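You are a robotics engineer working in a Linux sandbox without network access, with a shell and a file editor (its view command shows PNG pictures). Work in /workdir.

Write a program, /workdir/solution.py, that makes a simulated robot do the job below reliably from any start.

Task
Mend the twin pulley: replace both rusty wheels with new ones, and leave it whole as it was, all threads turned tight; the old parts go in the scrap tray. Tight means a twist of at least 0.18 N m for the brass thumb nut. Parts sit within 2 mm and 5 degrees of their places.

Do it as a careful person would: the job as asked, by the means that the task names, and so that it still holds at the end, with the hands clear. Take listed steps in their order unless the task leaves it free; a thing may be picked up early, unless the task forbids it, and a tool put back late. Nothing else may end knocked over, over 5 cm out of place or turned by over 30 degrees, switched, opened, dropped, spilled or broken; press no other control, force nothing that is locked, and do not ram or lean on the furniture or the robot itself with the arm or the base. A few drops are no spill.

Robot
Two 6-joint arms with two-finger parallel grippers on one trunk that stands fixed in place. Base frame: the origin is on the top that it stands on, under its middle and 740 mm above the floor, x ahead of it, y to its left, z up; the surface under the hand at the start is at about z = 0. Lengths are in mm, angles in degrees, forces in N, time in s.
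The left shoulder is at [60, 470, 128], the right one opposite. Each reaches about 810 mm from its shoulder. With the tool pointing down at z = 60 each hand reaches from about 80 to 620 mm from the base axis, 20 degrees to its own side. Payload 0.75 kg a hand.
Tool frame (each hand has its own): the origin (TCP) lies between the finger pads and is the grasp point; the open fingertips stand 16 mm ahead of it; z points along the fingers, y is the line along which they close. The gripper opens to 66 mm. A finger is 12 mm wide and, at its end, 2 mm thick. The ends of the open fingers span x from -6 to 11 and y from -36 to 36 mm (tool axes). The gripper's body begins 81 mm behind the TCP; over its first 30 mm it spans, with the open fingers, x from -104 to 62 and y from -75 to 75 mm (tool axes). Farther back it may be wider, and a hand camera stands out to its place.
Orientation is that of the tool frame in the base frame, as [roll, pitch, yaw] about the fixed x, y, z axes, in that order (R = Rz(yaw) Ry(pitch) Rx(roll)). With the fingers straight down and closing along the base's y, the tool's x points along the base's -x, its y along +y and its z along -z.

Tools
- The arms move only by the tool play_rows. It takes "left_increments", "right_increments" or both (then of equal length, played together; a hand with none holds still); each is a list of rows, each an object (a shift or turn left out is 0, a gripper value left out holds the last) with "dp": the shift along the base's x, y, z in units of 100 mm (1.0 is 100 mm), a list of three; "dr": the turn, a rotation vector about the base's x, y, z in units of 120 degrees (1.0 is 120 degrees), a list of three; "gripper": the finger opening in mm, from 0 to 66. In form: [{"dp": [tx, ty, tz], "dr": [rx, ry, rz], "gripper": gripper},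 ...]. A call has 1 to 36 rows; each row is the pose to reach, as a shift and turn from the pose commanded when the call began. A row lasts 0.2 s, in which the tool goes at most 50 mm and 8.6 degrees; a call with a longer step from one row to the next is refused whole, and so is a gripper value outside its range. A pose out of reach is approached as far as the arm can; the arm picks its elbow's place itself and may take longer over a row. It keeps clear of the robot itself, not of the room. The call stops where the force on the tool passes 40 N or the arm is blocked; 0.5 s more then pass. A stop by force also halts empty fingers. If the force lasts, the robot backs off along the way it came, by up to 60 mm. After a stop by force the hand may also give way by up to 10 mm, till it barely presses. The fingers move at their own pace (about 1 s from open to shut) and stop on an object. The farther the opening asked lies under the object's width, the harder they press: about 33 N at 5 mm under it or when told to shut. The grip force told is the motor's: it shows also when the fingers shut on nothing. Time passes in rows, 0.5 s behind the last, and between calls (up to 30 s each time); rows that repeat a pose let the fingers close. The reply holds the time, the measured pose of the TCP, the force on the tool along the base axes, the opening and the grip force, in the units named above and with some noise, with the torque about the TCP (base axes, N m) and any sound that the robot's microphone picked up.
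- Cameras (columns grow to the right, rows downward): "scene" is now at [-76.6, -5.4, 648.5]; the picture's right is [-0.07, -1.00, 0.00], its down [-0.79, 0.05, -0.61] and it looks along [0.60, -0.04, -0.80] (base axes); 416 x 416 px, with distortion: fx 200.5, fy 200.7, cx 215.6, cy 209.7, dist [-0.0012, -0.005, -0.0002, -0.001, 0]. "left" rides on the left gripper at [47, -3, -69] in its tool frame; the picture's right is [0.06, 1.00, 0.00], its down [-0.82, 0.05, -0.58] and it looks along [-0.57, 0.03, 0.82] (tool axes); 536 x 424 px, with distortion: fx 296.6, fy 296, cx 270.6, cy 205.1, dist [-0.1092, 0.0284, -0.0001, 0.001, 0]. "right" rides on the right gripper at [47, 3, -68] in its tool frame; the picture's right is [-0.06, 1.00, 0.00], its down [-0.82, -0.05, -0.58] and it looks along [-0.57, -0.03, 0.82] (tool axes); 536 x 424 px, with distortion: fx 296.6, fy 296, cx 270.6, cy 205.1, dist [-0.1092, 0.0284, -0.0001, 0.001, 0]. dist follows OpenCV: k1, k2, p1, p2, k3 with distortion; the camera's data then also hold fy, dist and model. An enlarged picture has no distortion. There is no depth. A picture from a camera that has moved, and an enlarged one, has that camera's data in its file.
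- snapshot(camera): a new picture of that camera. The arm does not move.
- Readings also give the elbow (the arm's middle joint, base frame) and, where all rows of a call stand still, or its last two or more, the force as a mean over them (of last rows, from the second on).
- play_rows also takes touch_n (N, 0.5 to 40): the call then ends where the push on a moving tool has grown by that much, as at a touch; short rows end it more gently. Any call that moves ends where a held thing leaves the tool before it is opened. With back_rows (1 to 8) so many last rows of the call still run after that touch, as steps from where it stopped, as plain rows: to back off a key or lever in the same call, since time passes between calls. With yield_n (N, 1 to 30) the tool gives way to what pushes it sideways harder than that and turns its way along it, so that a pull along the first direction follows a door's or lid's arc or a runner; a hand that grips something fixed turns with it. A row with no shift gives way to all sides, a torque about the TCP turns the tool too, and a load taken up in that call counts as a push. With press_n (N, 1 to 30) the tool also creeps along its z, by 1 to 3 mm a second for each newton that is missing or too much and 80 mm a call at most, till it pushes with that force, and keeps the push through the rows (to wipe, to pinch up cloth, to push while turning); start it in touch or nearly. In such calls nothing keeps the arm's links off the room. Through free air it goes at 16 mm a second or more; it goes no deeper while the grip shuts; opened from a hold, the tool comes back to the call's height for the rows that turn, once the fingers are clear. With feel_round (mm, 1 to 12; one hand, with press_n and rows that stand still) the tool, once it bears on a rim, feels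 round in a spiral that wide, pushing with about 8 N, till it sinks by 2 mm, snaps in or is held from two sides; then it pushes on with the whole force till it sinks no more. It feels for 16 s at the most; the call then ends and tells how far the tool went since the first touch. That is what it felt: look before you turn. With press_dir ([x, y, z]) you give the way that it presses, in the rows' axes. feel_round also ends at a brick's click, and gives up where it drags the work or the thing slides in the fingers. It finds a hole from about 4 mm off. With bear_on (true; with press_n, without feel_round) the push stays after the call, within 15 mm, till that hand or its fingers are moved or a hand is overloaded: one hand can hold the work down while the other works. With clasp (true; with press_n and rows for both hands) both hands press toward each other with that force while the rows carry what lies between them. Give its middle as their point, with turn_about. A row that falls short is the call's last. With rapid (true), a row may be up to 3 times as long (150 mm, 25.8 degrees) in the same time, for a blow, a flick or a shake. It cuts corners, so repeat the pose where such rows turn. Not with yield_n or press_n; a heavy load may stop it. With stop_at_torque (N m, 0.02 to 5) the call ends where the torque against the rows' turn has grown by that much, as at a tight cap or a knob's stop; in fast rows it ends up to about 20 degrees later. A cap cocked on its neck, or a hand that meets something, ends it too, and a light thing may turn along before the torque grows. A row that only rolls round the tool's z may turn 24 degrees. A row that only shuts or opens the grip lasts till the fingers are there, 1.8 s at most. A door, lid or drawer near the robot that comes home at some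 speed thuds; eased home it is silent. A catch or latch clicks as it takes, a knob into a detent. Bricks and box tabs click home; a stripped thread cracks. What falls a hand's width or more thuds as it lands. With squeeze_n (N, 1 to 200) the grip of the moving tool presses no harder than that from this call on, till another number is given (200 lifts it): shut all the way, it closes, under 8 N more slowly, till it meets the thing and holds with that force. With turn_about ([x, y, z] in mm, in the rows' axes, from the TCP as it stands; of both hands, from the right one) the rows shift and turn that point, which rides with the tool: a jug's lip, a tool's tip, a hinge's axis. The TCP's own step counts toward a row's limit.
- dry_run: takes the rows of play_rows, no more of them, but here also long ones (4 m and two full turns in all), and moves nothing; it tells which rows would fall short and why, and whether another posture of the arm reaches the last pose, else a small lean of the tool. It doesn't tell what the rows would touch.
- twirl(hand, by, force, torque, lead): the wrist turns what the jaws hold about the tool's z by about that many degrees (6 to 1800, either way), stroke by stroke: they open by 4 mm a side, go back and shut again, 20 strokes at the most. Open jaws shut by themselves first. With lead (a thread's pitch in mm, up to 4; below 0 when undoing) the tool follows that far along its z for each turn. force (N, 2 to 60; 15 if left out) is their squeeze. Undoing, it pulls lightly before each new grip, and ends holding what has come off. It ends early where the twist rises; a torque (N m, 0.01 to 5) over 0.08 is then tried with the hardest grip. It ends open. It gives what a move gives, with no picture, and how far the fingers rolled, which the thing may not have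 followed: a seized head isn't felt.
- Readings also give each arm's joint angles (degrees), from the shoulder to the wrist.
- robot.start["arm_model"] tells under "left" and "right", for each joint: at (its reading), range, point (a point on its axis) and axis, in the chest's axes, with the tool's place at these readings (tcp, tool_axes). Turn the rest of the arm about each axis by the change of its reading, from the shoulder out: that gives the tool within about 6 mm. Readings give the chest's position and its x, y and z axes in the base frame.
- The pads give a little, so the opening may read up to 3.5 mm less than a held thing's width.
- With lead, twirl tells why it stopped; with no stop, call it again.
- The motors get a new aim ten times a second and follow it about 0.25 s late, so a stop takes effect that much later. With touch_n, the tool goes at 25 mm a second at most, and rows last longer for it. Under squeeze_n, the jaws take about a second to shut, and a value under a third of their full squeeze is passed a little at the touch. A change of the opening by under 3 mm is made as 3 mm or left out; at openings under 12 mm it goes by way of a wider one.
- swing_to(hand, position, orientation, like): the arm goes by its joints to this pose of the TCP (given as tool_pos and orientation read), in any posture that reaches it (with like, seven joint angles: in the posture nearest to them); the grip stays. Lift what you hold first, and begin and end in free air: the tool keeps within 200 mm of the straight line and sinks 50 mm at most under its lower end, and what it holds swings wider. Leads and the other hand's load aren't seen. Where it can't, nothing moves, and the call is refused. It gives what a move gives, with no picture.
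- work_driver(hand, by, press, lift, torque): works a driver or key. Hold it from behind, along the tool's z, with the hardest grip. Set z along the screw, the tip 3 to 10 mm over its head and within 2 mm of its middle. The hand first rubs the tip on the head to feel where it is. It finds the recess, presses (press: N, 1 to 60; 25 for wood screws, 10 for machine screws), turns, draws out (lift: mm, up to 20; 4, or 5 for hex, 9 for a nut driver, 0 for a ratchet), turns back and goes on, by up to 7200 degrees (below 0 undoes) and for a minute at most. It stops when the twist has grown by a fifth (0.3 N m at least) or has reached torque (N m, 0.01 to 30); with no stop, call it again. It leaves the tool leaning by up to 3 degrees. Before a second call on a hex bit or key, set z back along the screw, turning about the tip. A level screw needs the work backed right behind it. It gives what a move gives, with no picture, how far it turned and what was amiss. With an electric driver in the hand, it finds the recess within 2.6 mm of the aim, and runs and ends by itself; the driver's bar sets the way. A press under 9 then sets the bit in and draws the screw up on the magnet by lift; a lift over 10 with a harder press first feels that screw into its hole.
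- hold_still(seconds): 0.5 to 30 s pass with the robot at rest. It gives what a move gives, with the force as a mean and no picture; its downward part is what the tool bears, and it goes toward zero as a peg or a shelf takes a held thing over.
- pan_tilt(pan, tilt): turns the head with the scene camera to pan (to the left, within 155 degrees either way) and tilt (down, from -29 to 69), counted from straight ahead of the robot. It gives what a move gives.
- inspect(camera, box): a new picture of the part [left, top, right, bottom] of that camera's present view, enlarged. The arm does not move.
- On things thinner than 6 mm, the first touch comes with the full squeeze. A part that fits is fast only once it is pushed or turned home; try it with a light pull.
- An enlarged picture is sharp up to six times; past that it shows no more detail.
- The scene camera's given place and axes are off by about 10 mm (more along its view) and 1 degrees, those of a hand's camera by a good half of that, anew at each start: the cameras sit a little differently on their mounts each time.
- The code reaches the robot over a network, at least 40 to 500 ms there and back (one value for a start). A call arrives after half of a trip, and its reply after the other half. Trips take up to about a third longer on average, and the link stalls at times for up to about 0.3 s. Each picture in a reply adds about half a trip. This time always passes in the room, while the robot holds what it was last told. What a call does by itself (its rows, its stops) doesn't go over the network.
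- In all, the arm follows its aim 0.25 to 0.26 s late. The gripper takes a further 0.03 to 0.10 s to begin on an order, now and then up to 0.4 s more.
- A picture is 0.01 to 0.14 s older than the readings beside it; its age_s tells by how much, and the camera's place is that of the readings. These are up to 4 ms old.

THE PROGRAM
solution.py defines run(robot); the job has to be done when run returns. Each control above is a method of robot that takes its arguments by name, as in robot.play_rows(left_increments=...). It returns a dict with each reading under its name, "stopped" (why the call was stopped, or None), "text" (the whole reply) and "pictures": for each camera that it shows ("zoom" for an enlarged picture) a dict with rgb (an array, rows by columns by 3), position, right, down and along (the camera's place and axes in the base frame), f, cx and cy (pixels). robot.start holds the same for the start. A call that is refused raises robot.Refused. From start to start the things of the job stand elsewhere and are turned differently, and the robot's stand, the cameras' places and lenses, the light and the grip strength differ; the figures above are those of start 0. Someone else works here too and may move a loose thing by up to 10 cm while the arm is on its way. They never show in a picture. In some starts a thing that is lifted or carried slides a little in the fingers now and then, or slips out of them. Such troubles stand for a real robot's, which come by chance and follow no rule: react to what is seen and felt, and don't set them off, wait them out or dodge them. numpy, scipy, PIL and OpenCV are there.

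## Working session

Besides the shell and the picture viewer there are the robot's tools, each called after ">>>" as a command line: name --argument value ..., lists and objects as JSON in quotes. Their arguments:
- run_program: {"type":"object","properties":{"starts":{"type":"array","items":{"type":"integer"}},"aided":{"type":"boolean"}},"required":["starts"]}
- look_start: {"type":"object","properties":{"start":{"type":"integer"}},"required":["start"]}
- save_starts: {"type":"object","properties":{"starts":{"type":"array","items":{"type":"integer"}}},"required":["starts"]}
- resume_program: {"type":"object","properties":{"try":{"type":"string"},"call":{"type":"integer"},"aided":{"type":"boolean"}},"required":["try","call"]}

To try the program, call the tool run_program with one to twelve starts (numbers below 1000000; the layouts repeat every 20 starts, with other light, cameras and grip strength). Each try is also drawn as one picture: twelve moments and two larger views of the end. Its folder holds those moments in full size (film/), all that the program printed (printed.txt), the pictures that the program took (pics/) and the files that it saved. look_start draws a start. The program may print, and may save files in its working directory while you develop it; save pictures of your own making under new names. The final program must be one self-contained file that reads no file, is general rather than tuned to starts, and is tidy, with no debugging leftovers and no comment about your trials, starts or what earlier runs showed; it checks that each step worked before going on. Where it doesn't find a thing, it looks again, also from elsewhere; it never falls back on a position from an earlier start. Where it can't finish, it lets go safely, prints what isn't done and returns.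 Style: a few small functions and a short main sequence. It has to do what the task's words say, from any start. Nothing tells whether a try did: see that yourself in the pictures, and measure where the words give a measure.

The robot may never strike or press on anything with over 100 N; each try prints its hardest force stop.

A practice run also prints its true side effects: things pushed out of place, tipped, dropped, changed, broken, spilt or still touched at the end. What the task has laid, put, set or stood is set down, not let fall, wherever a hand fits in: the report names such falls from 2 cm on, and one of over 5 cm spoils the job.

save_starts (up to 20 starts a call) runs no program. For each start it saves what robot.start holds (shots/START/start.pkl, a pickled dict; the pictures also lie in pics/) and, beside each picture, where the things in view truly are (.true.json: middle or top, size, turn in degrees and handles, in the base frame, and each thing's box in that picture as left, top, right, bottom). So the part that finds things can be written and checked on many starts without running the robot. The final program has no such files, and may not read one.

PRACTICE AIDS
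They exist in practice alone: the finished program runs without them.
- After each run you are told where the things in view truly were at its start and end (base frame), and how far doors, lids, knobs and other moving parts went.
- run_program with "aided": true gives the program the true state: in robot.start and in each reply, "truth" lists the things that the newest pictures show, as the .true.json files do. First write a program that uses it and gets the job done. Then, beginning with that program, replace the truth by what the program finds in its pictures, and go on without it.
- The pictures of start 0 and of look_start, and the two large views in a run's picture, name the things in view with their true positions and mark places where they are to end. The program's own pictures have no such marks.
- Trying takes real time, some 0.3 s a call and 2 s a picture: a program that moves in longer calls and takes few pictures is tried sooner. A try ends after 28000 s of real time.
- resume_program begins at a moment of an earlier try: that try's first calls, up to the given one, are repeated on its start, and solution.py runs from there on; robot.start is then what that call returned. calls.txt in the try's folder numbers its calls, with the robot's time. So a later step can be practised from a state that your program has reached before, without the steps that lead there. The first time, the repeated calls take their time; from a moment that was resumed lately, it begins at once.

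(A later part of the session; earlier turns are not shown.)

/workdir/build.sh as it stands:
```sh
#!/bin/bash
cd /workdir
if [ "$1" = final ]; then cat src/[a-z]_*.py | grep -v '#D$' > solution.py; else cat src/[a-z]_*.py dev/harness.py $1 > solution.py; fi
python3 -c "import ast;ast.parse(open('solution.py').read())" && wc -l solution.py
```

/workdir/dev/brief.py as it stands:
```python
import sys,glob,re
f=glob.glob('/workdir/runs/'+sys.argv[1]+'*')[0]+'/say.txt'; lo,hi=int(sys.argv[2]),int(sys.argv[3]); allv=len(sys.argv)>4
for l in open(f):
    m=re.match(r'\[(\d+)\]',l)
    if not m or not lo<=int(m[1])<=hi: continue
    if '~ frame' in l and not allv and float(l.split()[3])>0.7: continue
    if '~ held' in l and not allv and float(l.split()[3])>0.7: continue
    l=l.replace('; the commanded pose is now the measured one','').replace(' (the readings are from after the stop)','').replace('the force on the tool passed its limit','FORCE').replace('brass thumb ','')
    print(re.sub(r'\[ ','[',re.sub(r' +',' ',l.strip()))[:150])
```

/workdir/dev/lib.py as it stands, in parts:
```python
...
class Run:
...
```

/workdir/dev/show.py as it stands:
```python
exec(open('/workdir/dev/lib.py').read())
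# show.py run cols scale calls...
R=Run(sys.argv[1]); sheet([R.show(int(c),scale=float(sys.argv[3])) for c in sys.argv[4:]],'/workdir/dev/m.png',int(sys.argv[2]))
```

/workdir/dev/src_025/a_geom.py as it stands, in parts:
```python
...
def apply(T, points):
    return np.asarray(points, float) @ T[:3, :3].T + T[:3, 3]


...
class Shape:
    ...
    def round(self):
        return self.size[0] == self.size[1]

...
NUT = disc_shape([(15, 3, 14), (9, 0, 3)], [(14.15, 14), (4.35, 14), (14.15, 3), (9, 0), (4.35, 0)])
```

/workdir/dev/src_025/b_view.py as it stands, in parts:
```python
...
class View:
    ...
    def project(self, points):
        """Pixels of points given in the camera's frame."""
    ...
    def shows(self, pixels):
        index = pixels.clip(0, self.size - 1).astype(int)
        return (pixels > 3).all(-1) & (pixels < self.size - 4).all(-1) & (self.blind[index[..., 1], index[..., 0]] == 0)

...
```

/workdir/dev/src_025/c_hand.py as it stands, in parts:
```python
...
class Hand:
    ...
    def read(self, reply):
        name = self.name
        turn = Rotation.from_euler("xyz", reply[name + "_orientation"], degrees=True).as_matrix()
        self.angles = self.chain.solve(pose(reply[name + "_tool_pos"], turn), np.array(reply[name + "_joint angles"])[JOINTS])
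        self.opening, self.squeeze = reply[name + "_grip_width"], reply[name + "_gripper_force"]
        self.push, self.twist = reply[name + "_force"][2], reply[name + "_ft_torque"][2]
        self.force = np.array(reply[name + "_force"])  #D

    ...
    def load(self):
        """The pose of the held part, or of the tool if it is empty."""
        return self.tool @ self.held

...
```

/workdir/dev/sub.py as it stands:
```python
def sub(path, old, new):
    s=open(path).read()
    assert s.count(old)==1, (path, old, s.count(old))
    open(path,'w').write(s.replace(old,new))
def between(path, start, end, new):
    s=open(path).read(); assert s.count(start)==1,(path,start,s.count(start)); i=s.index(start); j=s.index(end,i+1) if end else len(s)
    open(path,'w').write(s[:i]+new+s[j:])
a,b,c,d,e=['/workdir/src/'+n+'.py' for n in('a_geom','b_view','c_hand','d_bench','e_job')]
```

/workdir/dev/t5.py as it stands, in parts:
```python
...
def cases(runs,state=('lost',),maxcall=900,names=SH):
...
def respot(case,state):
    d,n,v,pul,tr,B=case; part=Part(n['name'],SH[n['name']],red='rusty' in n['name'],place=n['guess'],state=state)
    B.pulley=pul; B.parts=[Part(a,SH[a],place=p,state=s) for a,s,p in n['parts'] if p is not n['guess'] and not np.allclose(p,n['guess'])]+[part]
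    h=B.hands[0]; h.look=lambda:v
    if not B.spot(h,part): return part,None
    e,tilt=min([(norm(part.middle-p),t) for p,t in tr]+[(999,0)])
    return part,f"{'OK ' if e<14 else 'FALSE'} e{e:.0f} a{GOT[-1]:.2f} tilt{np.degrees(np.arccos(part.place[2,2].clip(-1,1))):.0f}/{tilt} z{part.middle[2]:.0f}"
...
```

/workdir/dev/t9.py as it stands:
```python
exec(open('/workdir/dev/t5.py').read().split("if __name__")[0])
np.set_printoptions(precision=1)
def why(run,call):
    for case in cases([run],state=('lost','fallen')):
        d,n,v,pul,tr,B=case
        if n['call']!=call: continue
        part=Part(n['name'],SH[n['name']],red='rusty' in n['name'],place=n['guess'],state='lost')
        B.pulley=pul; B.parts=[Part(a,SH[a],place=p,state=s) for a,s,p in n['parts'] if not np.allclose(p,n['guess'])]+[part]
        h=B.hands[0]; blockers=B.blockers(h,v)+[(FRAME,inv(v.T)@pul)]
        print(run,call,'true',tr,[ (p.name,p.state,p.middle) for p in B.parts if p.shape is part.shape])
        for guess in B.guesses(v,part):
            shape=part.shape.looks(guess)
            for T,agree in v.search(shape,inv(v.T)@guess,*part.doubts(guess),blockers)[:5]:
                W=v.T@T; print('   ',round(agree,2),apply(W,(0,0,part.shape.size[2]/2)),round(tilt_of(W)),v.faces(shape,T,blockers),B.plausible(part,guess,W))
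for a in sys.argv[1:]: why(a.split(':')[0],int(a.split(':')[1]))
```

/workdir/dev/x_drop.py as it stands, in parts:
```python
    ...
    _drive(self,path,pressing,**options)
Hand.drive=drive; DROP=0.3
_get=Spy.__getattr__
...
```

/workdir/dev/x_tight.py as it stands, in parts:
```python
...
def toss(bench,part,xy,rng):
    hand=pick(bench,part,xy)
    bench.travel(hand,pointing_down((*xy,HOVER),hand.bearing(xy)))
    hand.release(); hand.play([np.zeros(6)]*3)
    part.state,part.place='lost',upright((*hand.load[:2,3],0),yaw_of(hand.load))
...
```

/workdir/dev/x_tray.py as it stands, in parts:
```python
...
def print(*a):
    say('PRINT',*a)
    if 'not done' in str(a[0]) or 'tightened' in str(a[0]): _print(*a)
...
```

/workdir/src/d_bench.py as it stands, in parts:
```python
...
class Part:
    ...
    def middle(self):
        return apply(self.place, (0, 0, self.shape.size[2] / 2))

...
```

```bash
cd /workdir; for f in src/*.py; do grep -n '' $f | grep -v '#D$' | awk -v f=$(basename $f .py) '{i=index($0,":"); if (length($0)-i>120) print substr(f,1,1) $0}'; done
```

```text
a140:        return np.min([np.where(solid[-1] > level, gap, 1000) for solid, gap in zip(self.boxes + self.drums, gaps)], axis=0)
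a153:            hit |= np.maximum(mid - half, np.minimum(t0, t1)).clip(0) < np.minimum(mid + half, np.maximum(t0, t1)).clip(None, 1)
a162:    edges = [outline(board, 4), outline(base, 5)] + [outline(b, 2.5) for b in clamps] + [outline(b, 2.5, 22) for b in tabs]
a176:    return Shape(np.vstack([outline(box, 2.5)] + [ring(4.2, 8, 20, x) for x in (-PIN_Y, 0, PIN_Y)]), (124, 33, 8), (box,))
a181:    edges = [FRAME.edges, outline(box, 3), outline(box[:5] + (49,), 5)] + [ring(4.2, 57, 20, 0, y) for y in (-PIN_Y, PIN_Y)]
a186:    rim = [line((-75, y, 28), (75, y, 28), 36) for y in (-60, 60)] + [line((x, -50, 28), (x, 50, 28), 30) for x in (-85, 85)]
b51:        return abs(T[:3, 2] @ T[:3, 3]) > 0.57 * norm(T[:3, 3]) and len(self.visible(shape, T, blockers)) > 0.5 * exposed
b59:            profile += cv2.remap(self.tone, at.astype(np.float32), None, cv2.INTER_LINEAR, borderMode=cv2.BORDER_REPLICATE) / 5
b91:            across = [norm(gx * np.cos(a) + gy * np.sin(a), axis=2).astype(np.float32) for a in np.arange(12) * np.pi / 12]
b126:            colour = cv2.remap(cv2.GaussianBlur(view.rgb, (0, 0), 1.0) + 6, pixels.astype(np.float32), None, cv2.INTER_LINEAR)
b156:            total, seen = (cv2.filter2D(a.astype(np.float32), -1, kernel, borderType=cv2.BORDER_CONSTANT) for a in (layer, self.seen))
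c68:        self.angles = self.chain.solve(pose(reply[name + "_tool_pos"], turn), np.array(reply[name + "_joint angles"])[JOINTS])
c138:            T, agree = view.search(self.part.shape.looks(self.part.place), inv(self.mount) @ self.held, (3, 1, 2, 1, 2.5, 1), 35)[0]
c158:            start, slack, came_from = self.chain.forward(self.command)[0], self.command - self.angles - self.lead, self.load
c160:            rows = [{"dp": list((T - start)[:3, 3] / 100), "dr": list(rotvec(T[:3, :3] @ start[:3, :3].T) / 120)} for T in poses]
c181:        part.state, part.place = "lost", upright((*(self.load[:2, 3] + way * 40 / max(40, norm(way))), 0), yaw_of(self.load))
c192:            lead = np.clip(lead + 4 * (target - angles), np.minimum(-band, lead + easing), np.maximum(band, lead - easing))
c202:        sizes = np.array([(a, b) for a in np.linspace(-0.5, 0.5, 41) for b in np.linspace(-0.15, 0.15, 7)]) * (norm(run) > 50)
c249:        """Hold the load about gap over the pose that aim gives, and nudge it until a look shows that a dip will end there."""
c269:        steps = np.outer(np.arange(1, count + 1) / count, np.eye(6)[5]) * by * np.sign(self.chain.forward(self.angles)[1][5, 5])
d45:        return upright(spot, facing) @ pose(turn=spin([0, lean, 0])) @ pointing_down((ahead, 0, TIP - depth - tilt_of(self.place) / 25))
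d61:        leans = [(0, 0)] + [(by * np.cos(way), by * np.sin(way)) for by in (16, 33, 50) for way in np.arange(8) * np.pi / 4]
d101:        views = [View(self.robot.inspect(camera="scene", box=[int(n) for n in box])["pictures"]["zoom"]) for box in boxes]
d127:        things = [part for part in (self.tray, *self.parts) if part and part is not but and part.state not in ("held", "lost")]
d128:        return np.min([FRAME.gap(self.pulley, xy, level)] + [part.shape.gap(part.place, xy, level) for part in things], axis=0)
d153:        above = np.minimum(self.room_high[Plan.cells(body[:, :2])], self.gap(body[:, :2], part, body[:, 2] - 15)).clip(-10, 25)
d155:        strain = roll / 30 + max(0, roll - 140) + max(0, 200 - hand.distance(wrist)) / 3 + 200 * (not hand.reaches(wrist, 8))
d174:        return max(product(yaws, (0, -16, -32, 16, 32) if part in self.parts and part.state != "held" else (0,)), key=merit)
d207:        """Find where the hand truly is from how its camera sees the pulley, with its cover if that is surely in place."""
d214:            T, agree = view.search(shape, inv(view.T) @ self.pulley, doubt, 80, turns, (0.94, 1, 1.06), blockers=blockers)[0]
d256:        return borne and outside and -16 < (seen - guess)[2, 3] < higher and tilt_of(inv(guess) @ seen) < steeper and all(
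d257:            norm(off[:2]) > part.shape.size[0] / 2 or off[2] > part.shape.size[2] + (-5 if part.elusive else 6) for off in offs)
d267:                sure = agree > (0.58 if part.elusive else 0.74) and view.faces(shape, T, blockers) if wide else agree > 0.55
d292:        novelty = self.survey().novelty(self.first_plan) * (abs(Plan.GRID[..., 1]) < 385) + self.unexplained(part, 15, 5)
d304:                self.travel(hand, part.lookout(self.facing(hand, part)), WIDE_OPEN if part.state == "lost" else part.opening)
e82:    hand.line_up(lambda: part.grasp(facing, lean), look, 22 if part.state == "fallen" else 6, 1.2 if part.shape is NUT else 1.8)
e334:    way = max(ways, key=lambda way: bench.clearance(top[:2] + np.outer((6, 12, 24), way), part, part.middle[2] + 2).clip(None, 60).sum())
e354:        hand, goal = max(product(bench.hands, poses), key=lambda way: bench.ease(*way, WIDE_OPEN, part) - tilt_of(way[1]) / 5)
e427:    steps += [(unscrew, nut)] + [(set_aside, part) for part in (nut, cover, *collars)] + [(scrap, wheel) for wheel in old_wheels]
```

```bash
cd /workdir; sed -i 's/hand=pick(bench,part,xy)/hand=pick(bench,part,xy)/' dev/x_tight.py; cp -r src dev/src_026; sed -i 's/DROP=0.3/DROP=0.16/' dev/x_drop.py; ./build.sh dev/x_drop.py; cp solution.py dev/sol_026.py
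```

```text
1493 solution.py
```

>>> run_program --starts '[184,185,186,187,188,189,190,191,192,193]' --aided true

```text
start 184: the program ran to its end; ended at 2086 s after 1549 calls; force stops 0; side effects: sp collar0 on the floor; picture: runs/026_start184/film.png
truly, at the start (base frame, mm): new wheel middle [405.0, -347.0, 6.0], turned -100.0 degrees; new wheel middle [141.0, -304.0, 6.0], turned 153.0 degrees; pulley cover plate middle [340.0, -30.0, 53.0], turned -90.0 degrees; brass thumb nut middle [340.0, -30.0, 64.0], turned -90.0 degrees; rusty wheel middle [340.0, 10.0, 34.0], turned -90.0 degrees; rusty wheel middle [340.0, -70.0, 34.0], turned -90.0 degrees; scrap tray top [330.0, 280.0, 4.0], turned -90.0 degrees; scrap tray middle [330.0, 280.0, 14.0], turned -90.0 degrees; leaflet middle [592.0, -55.0, 133.0], turned -107.0 degrees
truly, at the end (base frame, mm): new wheel middle [340.0, -70.0, 34.0], turned -30.0 degrees; new wheel middle [340.0, 10.0, 34.0], turned -176.0 degrees; steel collar middle [340.0, 10.0, 44.0], turned -99.0 degrees; pulley cover plate middle [340.0, -30.0, 53.0], turned 90.0 degrees; brass thumb nut middle [340.0, -30.0, 63.0], turned -38.0 degrees; rusty wheel middle [336.0, 242.0, 10.0], turned -136.0 degrees; rusty wheel middle [339.0, 318.0, 10.0], turned -134.0 degrees; scrap tray top [337.0, 280.0, 4.0], turned -91.0 degrees; scrap tray middle [337.0, 280.0, 14.0], turned -91.0 degrees
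[241] the steel collar is nowhere to be seen
[272] the steel collar is nowhere to be seen
[328] the steel collar is nowhere to be seen
[388] the steel collar is nowhere to be seen
[602] the rusty wheel is nowhere to be seen
[726] the steel collar is nowhere to be seen
[757] the steel collar is nowhere to be seen
[789] the steel collar is nowhere to be seen
[844] the steel collar is nowhere to be seen
[904] the steel collar is nowhere to be seen
[959] the steel collar is nowhere to be seen
[1013] the steel collar is nowhere to be seen
[1013] GAVE UP put_on ['steel collar', 'steel collar']
[1107] the cover plate is nowhere to be seen
[1134] the cover plate is nowhere to be seen
[1169] the right hand missed the cover plate
[1256] the right hand missed the cover plate
[1547] the brass thumb nut is tightened with 0.35 N m

start 185: the program ran to its end; ended at 824 s after 667 calls; force stops 0; side effects: none; picture: runs/026_start185/film.png
truly, at the start (base frame, mm): new wheel middle [189.0, -32.0, 6.0], turned 54.0 degrees; new wheel middle [295.0, -272.0, 6.0], turned -42.0 degrees; pulley cover plate middle [290.0, 20.0, 53.0], turned -90.0 degrees; brass thumb nut middle [290.0, 20.0, 64.0], turned -90.0 degrees; rusty wheel middle [290.0, 60.0, 34.0], turned -90.0 degrees; rusty wheel middle [290.0, -20.0, 34.0], turned -90.0 degrees; scrap tray top [280.0, 330.0, 4.0], turned -90.0 degrees; leaflet middle [541.0, 55.0, 133.0], turned -83.0 degrees; scrap tray middle [280.0, 330.0, 14.0], turned -90.0 degrees
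truly, at the end (base frame, mm): new wheel middle [290.0, 60.0, 34.0], turned 43.0 degrees; new wheel middle [290.0, -20.0, 34.0], turned 13.0 degrees; steel collar middle [290.0, -20.0, 44.0], turned -90.0 degrees; pulley cover plate middle [290.0, 20.0, 53.0], turned -90.0 degrees; brass thumb nut middle [290.0, 20.0, 63.0], turned -38.0 degrees; rusty wheel middle [285.0, 291.0, 10.0], turned -90.0 degrees; rusty wheel middle [279.0, 370.0, 10.0], turned -90.0 degrees; scrap tray top [278.0, 330.0, 4.0], turned -90.0 degrees; scrap tray middle [278.0, 330.0, 14.0], turned -90.0 degrees
[240] the steel collar is nowhere to be seen
[665] the brass thumb nut is tightened with 0.37 N m

start 186: the program ran to its end; ended at 1390 s after 977 calls; force stops 0; side effects: none; picture: runs/026_start186/film.png
truly, at the start (base frame, mm): new wheel middle [363.0, -149.0, 6.0], turned -42.0 degrees; new wheel middle [154.0, 27.0, 6.0], turned 163.0 degrees; pulley cover plate middle [340.0, 70.0, 53.0], turned -90.0 degrees; brass thumb nut middle [340.0, 70.0, 64.0], turned -90.0 degrees; rusty wheel middle [340.0, 110.0, 34.0], turned -90.0 degrees; rusty wheel middle [340.0, 30.0, 34.0], turned -90.0 degrees; scrap tray top [330.0, 380.0, 4.0], turned -90.0 degrees; leaflet middle [535.0, -43.0, 133.0], turned -89.0 degrees; scrap tray middle [330.0, 380.0, 14.0], turned -90.0 degrees
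truly, at the end (base frame, mm): new wheel middle [340.0, 30.0, 34.0], turned -43.0 degrees; new wheel middle [340.0, 110.0, 34.0], turned 153.0 degrees; pulley cover plate middle [340.0, 70.0, 53.0], turned -90.0 degrees; brass thumb nut middle [340.0, 70.0, 63.0], turned 64.0 degrees; rusty wheel middle [336.0, 342.0, 10.0], turned -1.0 degrees; rusty wheel middle [332.0, 423.0, 10.0], turned -88.0 degrees; scrap tray top [335.0, 385.0, 4.0], turned -86.0 degrees; scrap tray middle [335.0, 385.0, 14.0], turned -86.0 degrees
[352] the rusty wheel is not in the tray
[375] the rusty wheel is not in the tray
[400] the rusty wheel is not in the tray
[423] the rusty wheel is not in the tray
[975] the brass thumb nut is tightened with 0.34 N m

start 187: the program ran to its end; ended at 1325 s after 1065 calls; force stops 0; side effects: none; picture: runs/026_start187/film.png
truly, at the start (base frame, mm): new wheel middle [260.0, -345.0, 6.0], turned 161.0 degrees; new wheel middle [252.0, -155.0, 6.0], turned -140.0 degrees; pulley cover plate middle [290.0, 20.0, 53.0], turned -90.0 degrees; brass thumb nut middle [290.0, 20.0, 64.0], turned -90.0 degrees; rusty wheel middle [290.0, 60.0, 34.0], turned -90.0 degrees; rusty wheel middle [290.0, -20.0, 34.0], turned -90.0 degrees; scrap tray top [280.0, 330.0, 4.0], turned -90.0 degrees; leaflet middle [484.0, 54.0, 133.0], turned -90.0 degrees; scrap tray middle [280.0, 330.0, 14.0], turned -90.0 degrees
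truly, at the end (base frame, mm): new wheel middle [290.0, -20.0, 34.0], turned -138.0 degrees; new wheel middle [290.0, 60.0, 34.0], turned -129.0 degrees; pulley cover plate middle [290.0, 20.0, 53.0], turned -90.0 degrees; brass thumb nut middle [290.0, 20.0, 63.0], turned -125.0 degrees; rusty wheel middle [280.0, 289.0, 10.0], turned -91.0 degrees; rusty wheel middle [279.0, 371.0, 10.0], turned -93.0 degrees; scrap tray top [280.0, 330.0, 4.0], turned -90.0 degrees; scrap tray middle [280.0, 330.0, 14.0], turned -90.0 degrees
[151] the brass thumb nut is no longer under the hand
[197] the brass thumb nut is no longer under the hand
[247] the brass thumb nut is no longer under the hand
[601] the steel collar is no longer under the hand
[1063] the brass thumb nut is tightened with 0.36 N m

start 188: the program ran to its end; ended at 1168 s after 897 calls; force stops 0; side effects: none; picture: runs/026_start188/film.png
truly, at the start (base frame, mm): new wheel middle [127.0, -79.0, 6.0], turned -118.0 degrees; new wheel middle [205.0, -298.0, 6.0], turned -138.0 degrees; pulley cover plate middle [240.0, -80.0, 53.0], turned -90.0 degrees; brass thumb nut middle [240.0, -80.0, 64.0], turned -90.0 degrees; rusty wheel middle [240.0, -40.0, 34.0], turned -90.0 degrees; rusty wheel middle [240.0, -120.0, 34.0], turned -90.0 degrees; scrap tray top [230.0, 230.0, 4.0], turned -90.0 degrees; leaflet middle [531.0, -79.0, 133.0], turned -102.0 degrees; scrap tray middle [230.0, 230.0, 14.0], turned -90.0 degrees
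truly, at the end (base frame, mm): new wheel middle [240.0, -40.0, 34.0], turned -108.0 degrees; steel collar middle [240.0, -40.0, 44.0], turned -91.0 degrees; new wheel middle [240.0, -120.0, 34.0], turned -98.0 degrees; steel collar middle [240.0, -120.0, 44.0], turned -11.0 degrees; pulley cover plate middle [240.0, -80.0, 53.0], turned -90.0 degrees; brass thumb nut middle [240.0, -80.0, 63.0], turned -35.0 degrees; rusty wheel middle [229.0, 185.0, 10.0], turned 88.0 degrees; rusty wheel middle [228.0, 267.0, 10.0], turned 32.0 degrees; scrap tray top [230.0, 229.0, 4.0], turned -90.0 degrees; scrap tray middle [230.0, 229.0, 14.0], turned -90.0 degrees
[367] the left hand missed the rusty wheel
[405] the rusty wheel is not in the tray
[428] the rusty wheel is not in the tray
[452] the rusty wheel is not in the tray
[476] the rusty wheel is not in the tray
[500] the rusty wheel is not in the tray
[524] the rusty wheel is not in the tray
[524] GAVE UP scrap ['rusty wheel']
[895] the brass thumb nut is tightened with 0.38 N m

start 189: the program ran to its end; ended at 1309 s after 945 calls; force stops 0; side effects: sp rusty0 was dropped, not set down; picture: runs/026_start189/film.png
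truly, at the start (base frame, mm): new wheel middle [328.0, -219.0, 6.0], turned 74.0 degrees; new wheel middle [260.0, -307.0, 6.0], turned 51.0 degrees; pulley cover plate middle [340.0, -30.0, 53.0], turned -90.0 degrees; brass thumb nut middle [340.0, -30.0, 64.0], turned -90.0 degrees; rusty wheel middle [340.0, 10.0, 34.0], turned -90.0 degrees; rusty wheel middle [340.0, -70.0, 34.0], turned -90.0 degrees; scrap tray top [330.0, 280.0, 4.0], turned -90.0 degrees; leaflet middle [601.0, -37.0, 133.0], turned -100.0 degrees; scrap tray middle [330.0, 280.0, 14.0], turned -90.0 degrees
truly, at the end (base frame, mm): new wheel middle [340.0, 10.0, 34.0], turned 127.0 degrees; steel collar middle [340.0, 10.0, 44.0], turned -79.0 degrees; new wheel middle [340.0, -70.0, 34.0], turned 105.0 degrees; steel collar middle [340.0, -70.0, 44.0], turned -88.0 degrees; pulley cover plate middle [340.0, -30.0, 53.0], turned -90.0 degrees; brass thumb nut middle [340.0, -30.0, 63.0], turned -35.0 degrees; rusty wheel middle [329.0, 269.0, 10.0], turned 86.0 degrees; rusty wheel middle [330.0, 323.0, 10.0], turned -132.0 degrees; scrap tray top [326.0, 280.0, 4.0], turned -90.0 degrees; scrap tray middle [326.0, 280.0, 14.0], turned -90.0 degrees
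[310] the rusty wheel is nowhere to be seen
[336] the rusty wheel is nowhere to be seen
[370] the rusty wheel is nowhere to be seen
[404] the rusty wheel is nowhere to be seen
[438] the rusty wheel is nowhere to be seen
[472] the rusty wheel is nowhere to be seen
[472] GAVE UP scrap ['rusty wheel', 'rusty wheel']
[544] the steel collar is no longer under the hand
[943] the brass thumb nut is tightened with 0.40 N m

start 190: the program ran to its end; ended at 1333 s after 1096 calls; force stops 0; side effects: none; picture: runs/026_start190/film.png
truly, at the start (base frame, mm): new wheel middle [142.0, -340.0, 6.0], turned -57.0 degrees; new wheel middle [247.0, -269.0, 6.0], turned 62.0 degrees; pulley cover plate middle [190.0, -80.0, 53.0], turned -90.0 degrees; brass thumb nut middle [190.0, -80.0, 64.0], turned -90.0 degrees; rusty wheel middle [190.0, -40.0, 34.0], turned -90.0 degrees; rusty wheel middle [190.0, -120.0, 34.0], turned -90.0 degrees; scrap tray top [180.0, 230.0, 4.0], turned -90.0 degrees; leaflet middle [430.0, -180.0, 133.0], turned -89.0 degrees; scrap tray middle [180.0, 230.0, 14.0], turned -90.0 degrees
truly, at the end (base frame, mm): new wheel middle [190.0, -120.0, 34.0], turned -27.0 degrees; steel collar middle [190.0, -40.0, 44.0], turned -90.0 degrees; new wheel middle [190.0, -40.0, 34.0], turned 94.0 degrees; steel collar middle [190.0, -120.0, 44.0], turned -48.0 degrees; pulley cover plate middle [190.0, -80.0, 53.0], turned -90.0 degrees; brass thumb nut middle [190.0, -80.0, 63.0], turned -179.0 degrees; rusty wheel middle [186.0, 183.0, 10.0], turned 120.0 degrees; rusty wheel middle [179.0, 274.0, 10.0], turned 168.0 degrees; scrap tray top [184.0, 232.0, 4.0], turned -88.0 degrees; leaflet middle [430.0, -180.0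, 133.0], turned -89.0 degrees; scrap tray middle [184.0, 232.0, 14.0], turned -88.0 degrees
[288] the rusty wheel is not in the tray
[314] the rusty wheel is not in the tray
[341] the rusty wheel is not in the tray
[367] the rusty wheel is not in the tray
[391] the rusty wheel is not in the tray
[431] the rusty wheel is nowhere to be seen
[464] the rusty wheel is not in the tray
[486] the rusty wheel is not in the tray
[486] GAVE UP scrap ['rusty wheel']
[1094] the brass thumb nut is tightened with 0.41 N m

start 191: the program ran to its end; ended at 2373 s after 1854 calls; force stops 1, the hardest at 45 N; side effects: none; picture: runs/026_start191/film.png
truly, at the start (base frame, mm): new wheel middle [303.0, -362.0, 6.0], turned -44.0 degrees; new wheel middle [302.0, -506.0, 6.0], turned 41.0 degrees; pulley cover plate middle [240.0, -80.0, 53.0], turned -90.0 degrees; brass thumb nut middle [240.0, -80.0, 64.0], turned -90.0 degrees; rusty wheel middle [240.0, -40.0, 34.0], turned -90.0 degrees; rusty wheel middle [240.0, -120.0, 34.0], turned -90.0 degrees; scrap tray top [230.0, 230.0, 4.0], turned -90.0 degrees; scrap tray middle [230.0, 230.0, 14.0], turned -90.0 degrees; leaflet middle [442.0, 49.0, 133.0], turned -92.0 degrees
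truly, at the end (base frame, mm): new wheel middle [240.0, -40.0, 34.0], turned 26.0 degrees; steel collar middle [213.0, -171.0, 31.0], turned -119.0 degrees; new wheel middle [240.0, -120.0, 34.0], turned 140.0 degrees; steel collar middle [240.0, -120.0, 44.0], turned 14.0 degrees; pulley cover plate middle [240.0, -80.0, 53.0], turned -90.0 degrees; brass thumb nut middle [240.0, -80.0, 63.0], turned -43.0 degrees; rusty wheel middle [234.0, 187.0, 10.0], turned -153.0 degrees; rusty wheel middle [232.0, 264.0, 10.0], turned -114.0 degrees; scrap tray top [233.0, 229.0, 4.0], turned -88.0 degrees; scrap tray middle [233.0, 229.0, 14.0], turned -88.0 degrees
[306] the steel collar is nowhere to be seen
[312] the right arm was stopped in row 9 (right hand): the force o
[423] the right hand missed the steel collar
[465] the steel collar is no longer under the hand
[551] the steel collar is no longer under the hand
[618] the right hand missed the steel collar
[686] the right hand missed the steel collar
[735] the steel collar is no longer under the hand
[735] GAVE UP set_aside ['steel collar', 'steel collar']
[821] the rusty wheel is nowhere to be seen
[860] the rusty wheel is not in the tray
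[931] the rusty wheel is not in the tray
[1852] the brass thumb nut is tightened with 0.47 N m

start 192: the program ran to its end; ended at 1305 s after 1067 calls; force stops 0; side effects: none; picture: runs/026_start192/film.png
truly, at the start (base frame, mm): new wheel middle [101.0, -112.0, 6.0], turned -149.0 degrees; new wheel middle [273.0, -162.0, 6.0], turned 130.0 degrees; pulley cover plate middle [340.0, 20.0, 53.0], turned -90.0 degrees; brass thumb nut middle [340.0, 20.0, 64.0], turned -90.0 degrees; rusty wheel middle [340.0, 60.0, 34.0], turned -90.0 degrees; rusty wheel middle [340.0, -20.0, 34.0], turned -90.0 degrees; scrap tray top [330.0, 330.0, 4.0], turned -90.0 degrees; scrap tray middle [330.0, 330.0, 14.0], turned -90.0 degrees; leaflet middle [601.0, 4.0, 133.0], turned -87.0 degrees
truly, at the end (base frame, mm): new wheel middle [340.0, 60.0, 34.0], turned -179.0 degrees; new wheel middle [340.0, -20.0, 34.0], turned 169.0 degrees; pulley cover plate middle [340.0, 20.0, 53.0], turned -90.0 degrees; brass thumb nut middle [340.0, 20.0, 63.0], turned -151.0 degrees; rusty wheel middle [335.0, 292.0, 10.0], turned -102.0 degrees; rusty wheel middle [334.0, 367.0, 10.0], turned -119.0 degrees; scrap tray top [334.0, 331.0, 4.0], turned -88.0 degrees; scrap tray middle [334.0, 331.0, 14.0], turned -88.0 degrees
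[403] the rusty wheel is no longer under the hand
[508] the rusty wheel is not in the tray
[1065] the brass thumb nut is tightened with 0.39 N m

start 193: the program ran to its end; ended at 1277 s after 835 calls; force stops 0; side effects: none; picture: runs/026_start193/film.png
truly, at the start (base frame, mm): new wheel middle [273.0, -211.0, 6.0], turned -171.0 degrees; new wheel middle [102.0, -84.0, 6.0], turned 1.0 degrees; pulley cover plate middle [240.0, -30.0, 53.0], turned -90.0 degrees; brass thumb nut middle [240.0, -30.0, 64.0], turned -90.0 degrees; rusty wheel middle [240.0, 10.0, 34.0], turned -90.0 degrees; rusty wheel middle [240.0, -70.0, 34.0], turned -90.0 degrees; scrap tray top [230.0, 280.0, 4.0], turned -90.0 degrees; leaflet middle [492.0, -27.0, 133.0], turned -101.0 degrees; scrap tray middle [230.0, 280.0, 14.0], turned -90.0 degrees
truly, at the end (base frame, mm): new wheel middle [240.0, -70.0, 34.0], turned -131.0 degrees; steel collar middle [240.0, 10.0, 44.0], turned 29.0 degrees; new wheel middle [240.0, 10.0, 34.0], turned 137.0 degrees; steel collar middle [240.0, -70.0, 44.0], turned -90.0 degrees; pulley cover plate middle [240.0, -30.0, 53.0], turned -90.0 degrees; brass thumb nut middle [240.0, -30.0, 63.0], turned 154.0 degrees; rusty wheel middle [229.0, 242.0, 10.0], turned -89.0 degrees; rusty wheel middle [228.0, 322.0, 10.0], turned -110.0 degrees; scrap tray top [229.0, 280.0, 4.0], turned -90.0 degrees; scrap tray middle [229.0, 280.0, 14.0], turned -90.0 degrees
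[451] the steel collar is no longer under the hand
[833] the brass thumb nut is tightened with 0.35 N m
```

```bash
cd /workdir; python3 - <<'EOF'
exec(open('/workdir/dev/lib.py').read())
for run in ('026_start186','026_start188','026_start190','026_start192','026_start185'):
    R=Run(run); print(run,[(n['call'],round(n['new'][2,3],1)) for n in R.notes if n['what']=='spot scrap tray'])
EOF
python3 dev/brief.py 026_start189 280 340 | cut -c1-190| grep -v "~ held\|line"; python3 dev/brief.py 026_start187 100 200 | cut -c1-150| grep -v "~ held\|line\|~ spot.*\]$" | head -50
```

```text
026_start186 [(273, np.float64(-2.1)), (341, np.float64(-6.3)), (365, np.float64(-6.6)), (390, np.float64(-6.5)), (413, np.float64(-6.6)), (438, np.float64(-1.0))]
026_start188 [(274, np.float64(-1.8)), (393, np.float64(-5.6)), (418, np.float64(-8.9)), (441, np.float64(-8.7)), (466, np.float64(-8.6)), (489, np.float64(-8.9)), (513, np.float64(-8.8))]
026_start190 [(250, np.float64(-1.6)), (276, np.float64(-5.2)), (301, np.float64(-5.2)), (329, np.float64(-5.3)), (355, np.float64(-4.9)), (380, np.float64(-10.6)), (454, np.float64(-10.6)), (476, np.float64(-11.1))]
026_start192 [(470, np.float64(-1.6)), (497, np.float64(-5.6)), (567, np.float64(0.1))]
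026_start185 [(287, np.float64(-1.5)), (311, np.float64(-1.4))]
[282] ~ spot scrap tray 0.87 [-0.2 2.2 0.2] [-0.3 1.8 1.2]
[283] SOUND heard: thud
[283] stopped DROPPED on purpose []
[284] PRINT the rusty wheel slipped in the left hand
[286] ~ spot rusty wheel lost nothing
[305] ~ spot rusty wheel lost nothing
[307] ~ spot rusty wheel lost nothing
[310] ~ spot rusty wheel lost nothing
[310] PRINT the rusty wheel is nowhere to be seen
[312] ~ spot rusty wheel lost nothing
[331] ~ spot rusty wheel lost nothing
[333] ~ spot rusty wheel lost nothing
[336] ~ spot rusty wheel lost nothing
[336] PRINT the rusty wheel is nowhere to be seen
[100] take nut 28.90 [3. 0.4 19.2] [-0.4 3. 0.4]
[104] felt -9.91 [1.9 -2.4 -16.9]
[106] pulled 62.85 [0.7 -0.6 -4.9]
[110] ~ measure nut 0.94 [0. -0. 1.1] [-0.1 1. 0. ]
[110] nut height 62.46 [([290.0, 20.0, 69.0], 0)]
[118] take nut 28.90 [1.7 0.7 21.1] [-0.3 2.4 0.4]
[120] felt -9.90 [3.2 -1.7 -8.4]
[122] pulled 63.65 [1.6 -2.4 -4.3]
[126] ~ measure nut 0.91 [0.1 -0. 1.1] [-0. 1. 0.]
[126] nut height 63.57 [([290.0, 20.0, 70.0], 0)]
[132] take nut 28.50 [1.6 0.7 21. ] [-0.6 1.8 1.8]
[137] pulled 73.42 [1.5 -2.6 -0.4]
[139] stopped DROPPED on purpose []
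[140] PRINT the nut slipped in the left hand
[142] seen [190.8 113.6 -7.8] 32.50 [([199.0, 121.0, 15.0], 90)]
[144] seen [193.4 118.9 -6.4] 144.87 [([199.0, 121.0, 15.0], 90)]
[146] seen [190.5 114.8 -0.1] 140.41 [([199.0, 121.0, 15.0], 90)]
[148] seen [192.8 111.6 -8.7] 132.02 [([199.0, 121.0, 15.0], 90)]
[151] PRINT the nut is no longer under the hand
[154] seen [187.8 117.8 1.3] 15.10 [([199.0, 121.0, 15.0], 90)]
[160] seen [188. 116. 3.6] 19.17 [([199.0, 121.0, 15.0], 90)]
[172] seen [188.7 117.6 1.2] 15.97 [([199.0, 121.0, 15.0], 90)]
[184] seen [190.8 115.7 -0.5] 19.15 [([199.0, 121.0, 15.0], 90)]
[186] seen [192.5 118.4 5.1] 19.33 [([199.0, 121.0, 15.0], 90)]
[192] seen [191.4 121.3 17.7] 169.88 [([199.0, 121.0, 15.0], 90)]
[194] seen [190.5 118.9 5.5] 170.67 [([199.0, 121.0, 15.0], 90)]
[197] PRINT the nut is no longer under the hand
```

```bash
cd /workdir; python3 dev/t9.py 026_start189:286 026_start189:312 026_start187:142 026_start187:144 026_start184:217 ; python3 dev/show.py 026_start189 2 1 286 312; cp dev/m.png dev/m1.png; python3 dev/show.py 026_start187 2 1 142 144;  python3 -c "
import cv2,numpy as np
cv2.imwrite('/workdir/dev/m.png',np.vstack([cv2.imread('/workdir/dev/'+n) for n in ('m1.png','m.png')]))"
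```

```text
026_start189 286 true [(array([316.8, 265.9,  10. ]), 180), (array([315. , 319.9,  10. ]), 0)] [('rusty wheel', 'scrapped', array([331.3, 321.5,   8.7])), ('new wheel', 'loose', array([ 261., -309.,    6.])), ('new wheel', 'loose', array([ 327., -222.,    6.])), ('rusty wheel', 'lost', array([333.6, 344. ,   6. ]))]
    0.81 [334.2 320.    6.2] 3 True False
    0.81 [334.2 320.    6.1] 3 True False
    0.81 [334.2 320.    6. ] 3 True False
    0.81 [334.2 320.    6.2] 3 True False
    0.8 [334.2 320.    6. ] 3 True False
026_start187 142 true [(array([191.5, 120.3,  15. ]), 90)] [('brass thumb nut', 'lost', array([236. ,  76.7,   7. ]))]
    0.75 [192.3 117.   -1.9] 33 True True
    0.64 [257.   55.1  44.8] 33 False True
    0.54 [243.4  40.8  44.5] 43 False True
    0.51 [281.2  98.6  56.3] 10 True True
    0.48 [239.5  41.6  52. ] 45 False True
    0.67 [202.2 128.8 -30. ] 29 True False
    0.65 [202.3 128.9 -30.5] 29 True False
    0.64 [199.1 126.3 -13.4] 38 True False
    0.6 [194.3 121.9   5.5] 36 True True
    0.53 [214.1 133.  -66.8] 37 True False
    0.82 [189.3 123.8  14.9] 90 False True
    0.82 [189.3 123.8  14.9] 90 False True
    0.82 [189.3 123.8  15. ] 90 False True
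    0.8 [189.3 123.8  14.9] 90 False True
026_start187 144 true [(array([191.5, 120.3,  15. ]), 90)] [('brass thumb nut', 'lost', array([192.3, 117. ,  -1.9]))]
    0.63 [196.5 116.9  -3.9] 21 True True
    0.63 [196.4 118.2  -1.2] 23 True True
    0.62 [196.6 117.   -3.6] 17 True True
    0.62 [256.6 125.   10.6] 2 False False
    0.61 [197.3 120.9   7. ] 12 True True
    0.64 [188.9 115.1 -29.3] 31 True False
    0.61 [196.1 125.7  27.2] 39 True True
    0.6 [196.1 125.7  27.1] 39 True True
    0.59 [193.6 120.1  12.8] 47 False True
    0.58 [185.3 114.6 -30.7] 37 True False
    0.55 [192.7 121.4  13.5] 89 False True
    0.52 [190.1 121.8  15.3] 90 False True
    0.5 [189.9 122.3  14.8] 90 False True
    0.39 [189.8 119.8  14.8] 90 False True
```

View /workdir/dev/m.png

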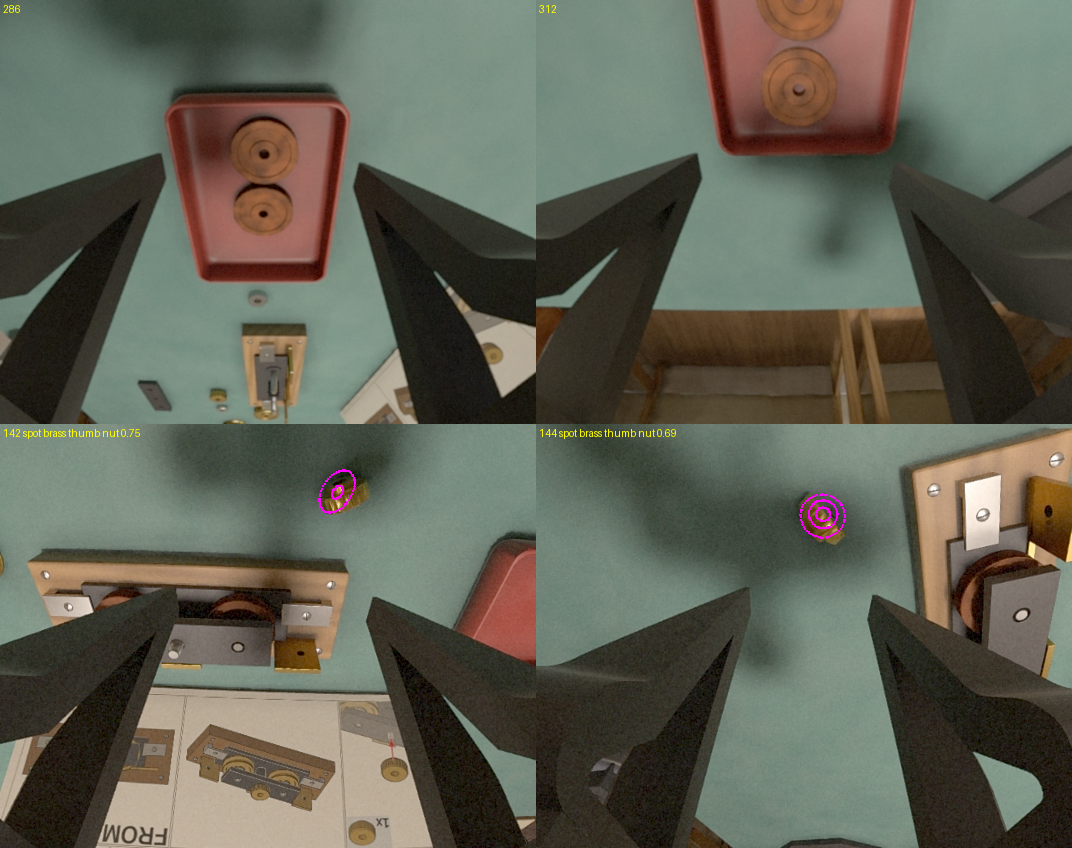

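```bash
cd /workdir; cat > dev/t12.py <<'EOF'
exec(open('/workdir/dev/t5.py').read().split("if __name__")[0])
from collections import Counter
def work2(i):
    d,n,v,pul,tr,B=C[i]
    pix=lambda p:v.project(apply(inv(v.T),p))
    twins=[q for a,s,q in n['parts'] if a==n['name'] and not np.allclose(q,n['guess'])]
    tr=[(p,t) for p,t in tr if not any(norm(q[:2,3]-p[:2])<19 and abs(q[2,3]+5-p[2])<9 for q in twins)]
    inview=[(p,t) for p,t in tr if v.shows(pix(p)) and norm(pix(p)-pix(n['guess'][:3,3]))<110]
    part,r=respot((d,n,v,pul,tr,B),'lost')
    if not r: return d,n['call'],n['name'][-6:],'MISS' if inview else 'none',[t for p,t in inview]
    e,t=min([(norm(part.middle[:2]-p[:2]),t) for p,t in tr]+[(999,0)]); got=np.degrees(np.arccos(part.place[2,2].clip(-1,1)))
    dt=abs(got-t) if part.shape is NUT and not 70<t<110 else abs(min(got,180-got)-min(t,180-t))
    return d,n['call'],n['name'][-6:],'FALSE' if e>24 else 'OK' if dt<22 else 'TILT',(int(e),int(got),t,round(GOT[-1],2))
runs=sorted(d for d in os.listdir('/workdir/runs') if '021'<=d[:3]<='026')
C=[c for c in cases(runs,maxcall=700) if c[1]['view'][2,3]>175 and c[4]]
with Pool(2) as p: res=p.map(work2,range(len(C)),chunksize=4)
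pickle.dump(res,open('/workdir/dev/'+sys.argv[1]+'.pkl','wb'))
print(len(C),Counter(r[3] for r in res))
if len(sys.argv)>2:
    old=pickle.load(open('/workdir/dev/'+sys.argv[2]+'.pkl','rb'))
    for a,b in zip(old,res):
        if a[3]!=b[3]: print(*a,'->',*b[3:])
EOF
time python3 dev/t12.py base
```

```text
Shell command timed out.
Tool interaction exceeded 880.0 seconds.
```

```bash

```

```text
(no output)
```

```bash
cd /workdir; pkill -f t12.py; free -m; nproc; ps aux | grep python | head; python3 - <<'EOF'
exec(open('/workdir/dev/lib.py').read())
n=0
for d in sorted(d for d in os.listdir('/workdir/runs') if '021'<=d[:3]<='026'):
    N=pickle.load(open(f'runs/{d}/log.pkl','rb'))['notes']
    n+=sum(x['what']=='setup' and x['state']=='lost' and x['call']<700 for x in N)
print(n)
EOF
```

```text
               total        used        free      shared  buff/cache   available
Mem:            3984         277        3801          13          58        3706
Swap:              0           0           0
2
agent     8575  0.0  0.0   1368   320 ?        D    06:31   0:00 grep python
645
```

```bash
cd /workdir; python3 - <<'EOF'
exec(open('/workdir/dev/sub.py').read())
f='/workdir/dev/t12.py'
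sub(f,'def work2(i):\n    d,n,v,pul,tr,B=C[i]','def work2(case):\n    d,n,v,pul,tr,B=case')
sub(f,'''C=[c for c in cases(runs,maxcall=700) if c[1]['view'][2,3]>175 and c[4]]
with Pool(2) as p: res=p.map(work2,range(len(C)),chunksize=4)''','''def whole(run): return [work2(c) for c in cases([run],maxcall=700) if c[1]['view'][2,3]>175 and c[4]]
with Pool(2,maxtasksperchild=4) as p: res=sum(p.map(whole,runs,chunksize=1),[])''')
sub(f,'print(len(C),','print(len(res),')
EOF
export OMP_NUM_THREADS=1 OPENBLAS_NUM_THREADS=1; time timeout 560 python3 dev/t12.py base
```

```text
371 Counter({'OK': 172, 'none': 137, 'MISS': 36, 'FALSE': 17, 'TILT': 9})
real	4m53.875s
user	9m36.800s
sys	0m2.417s
```

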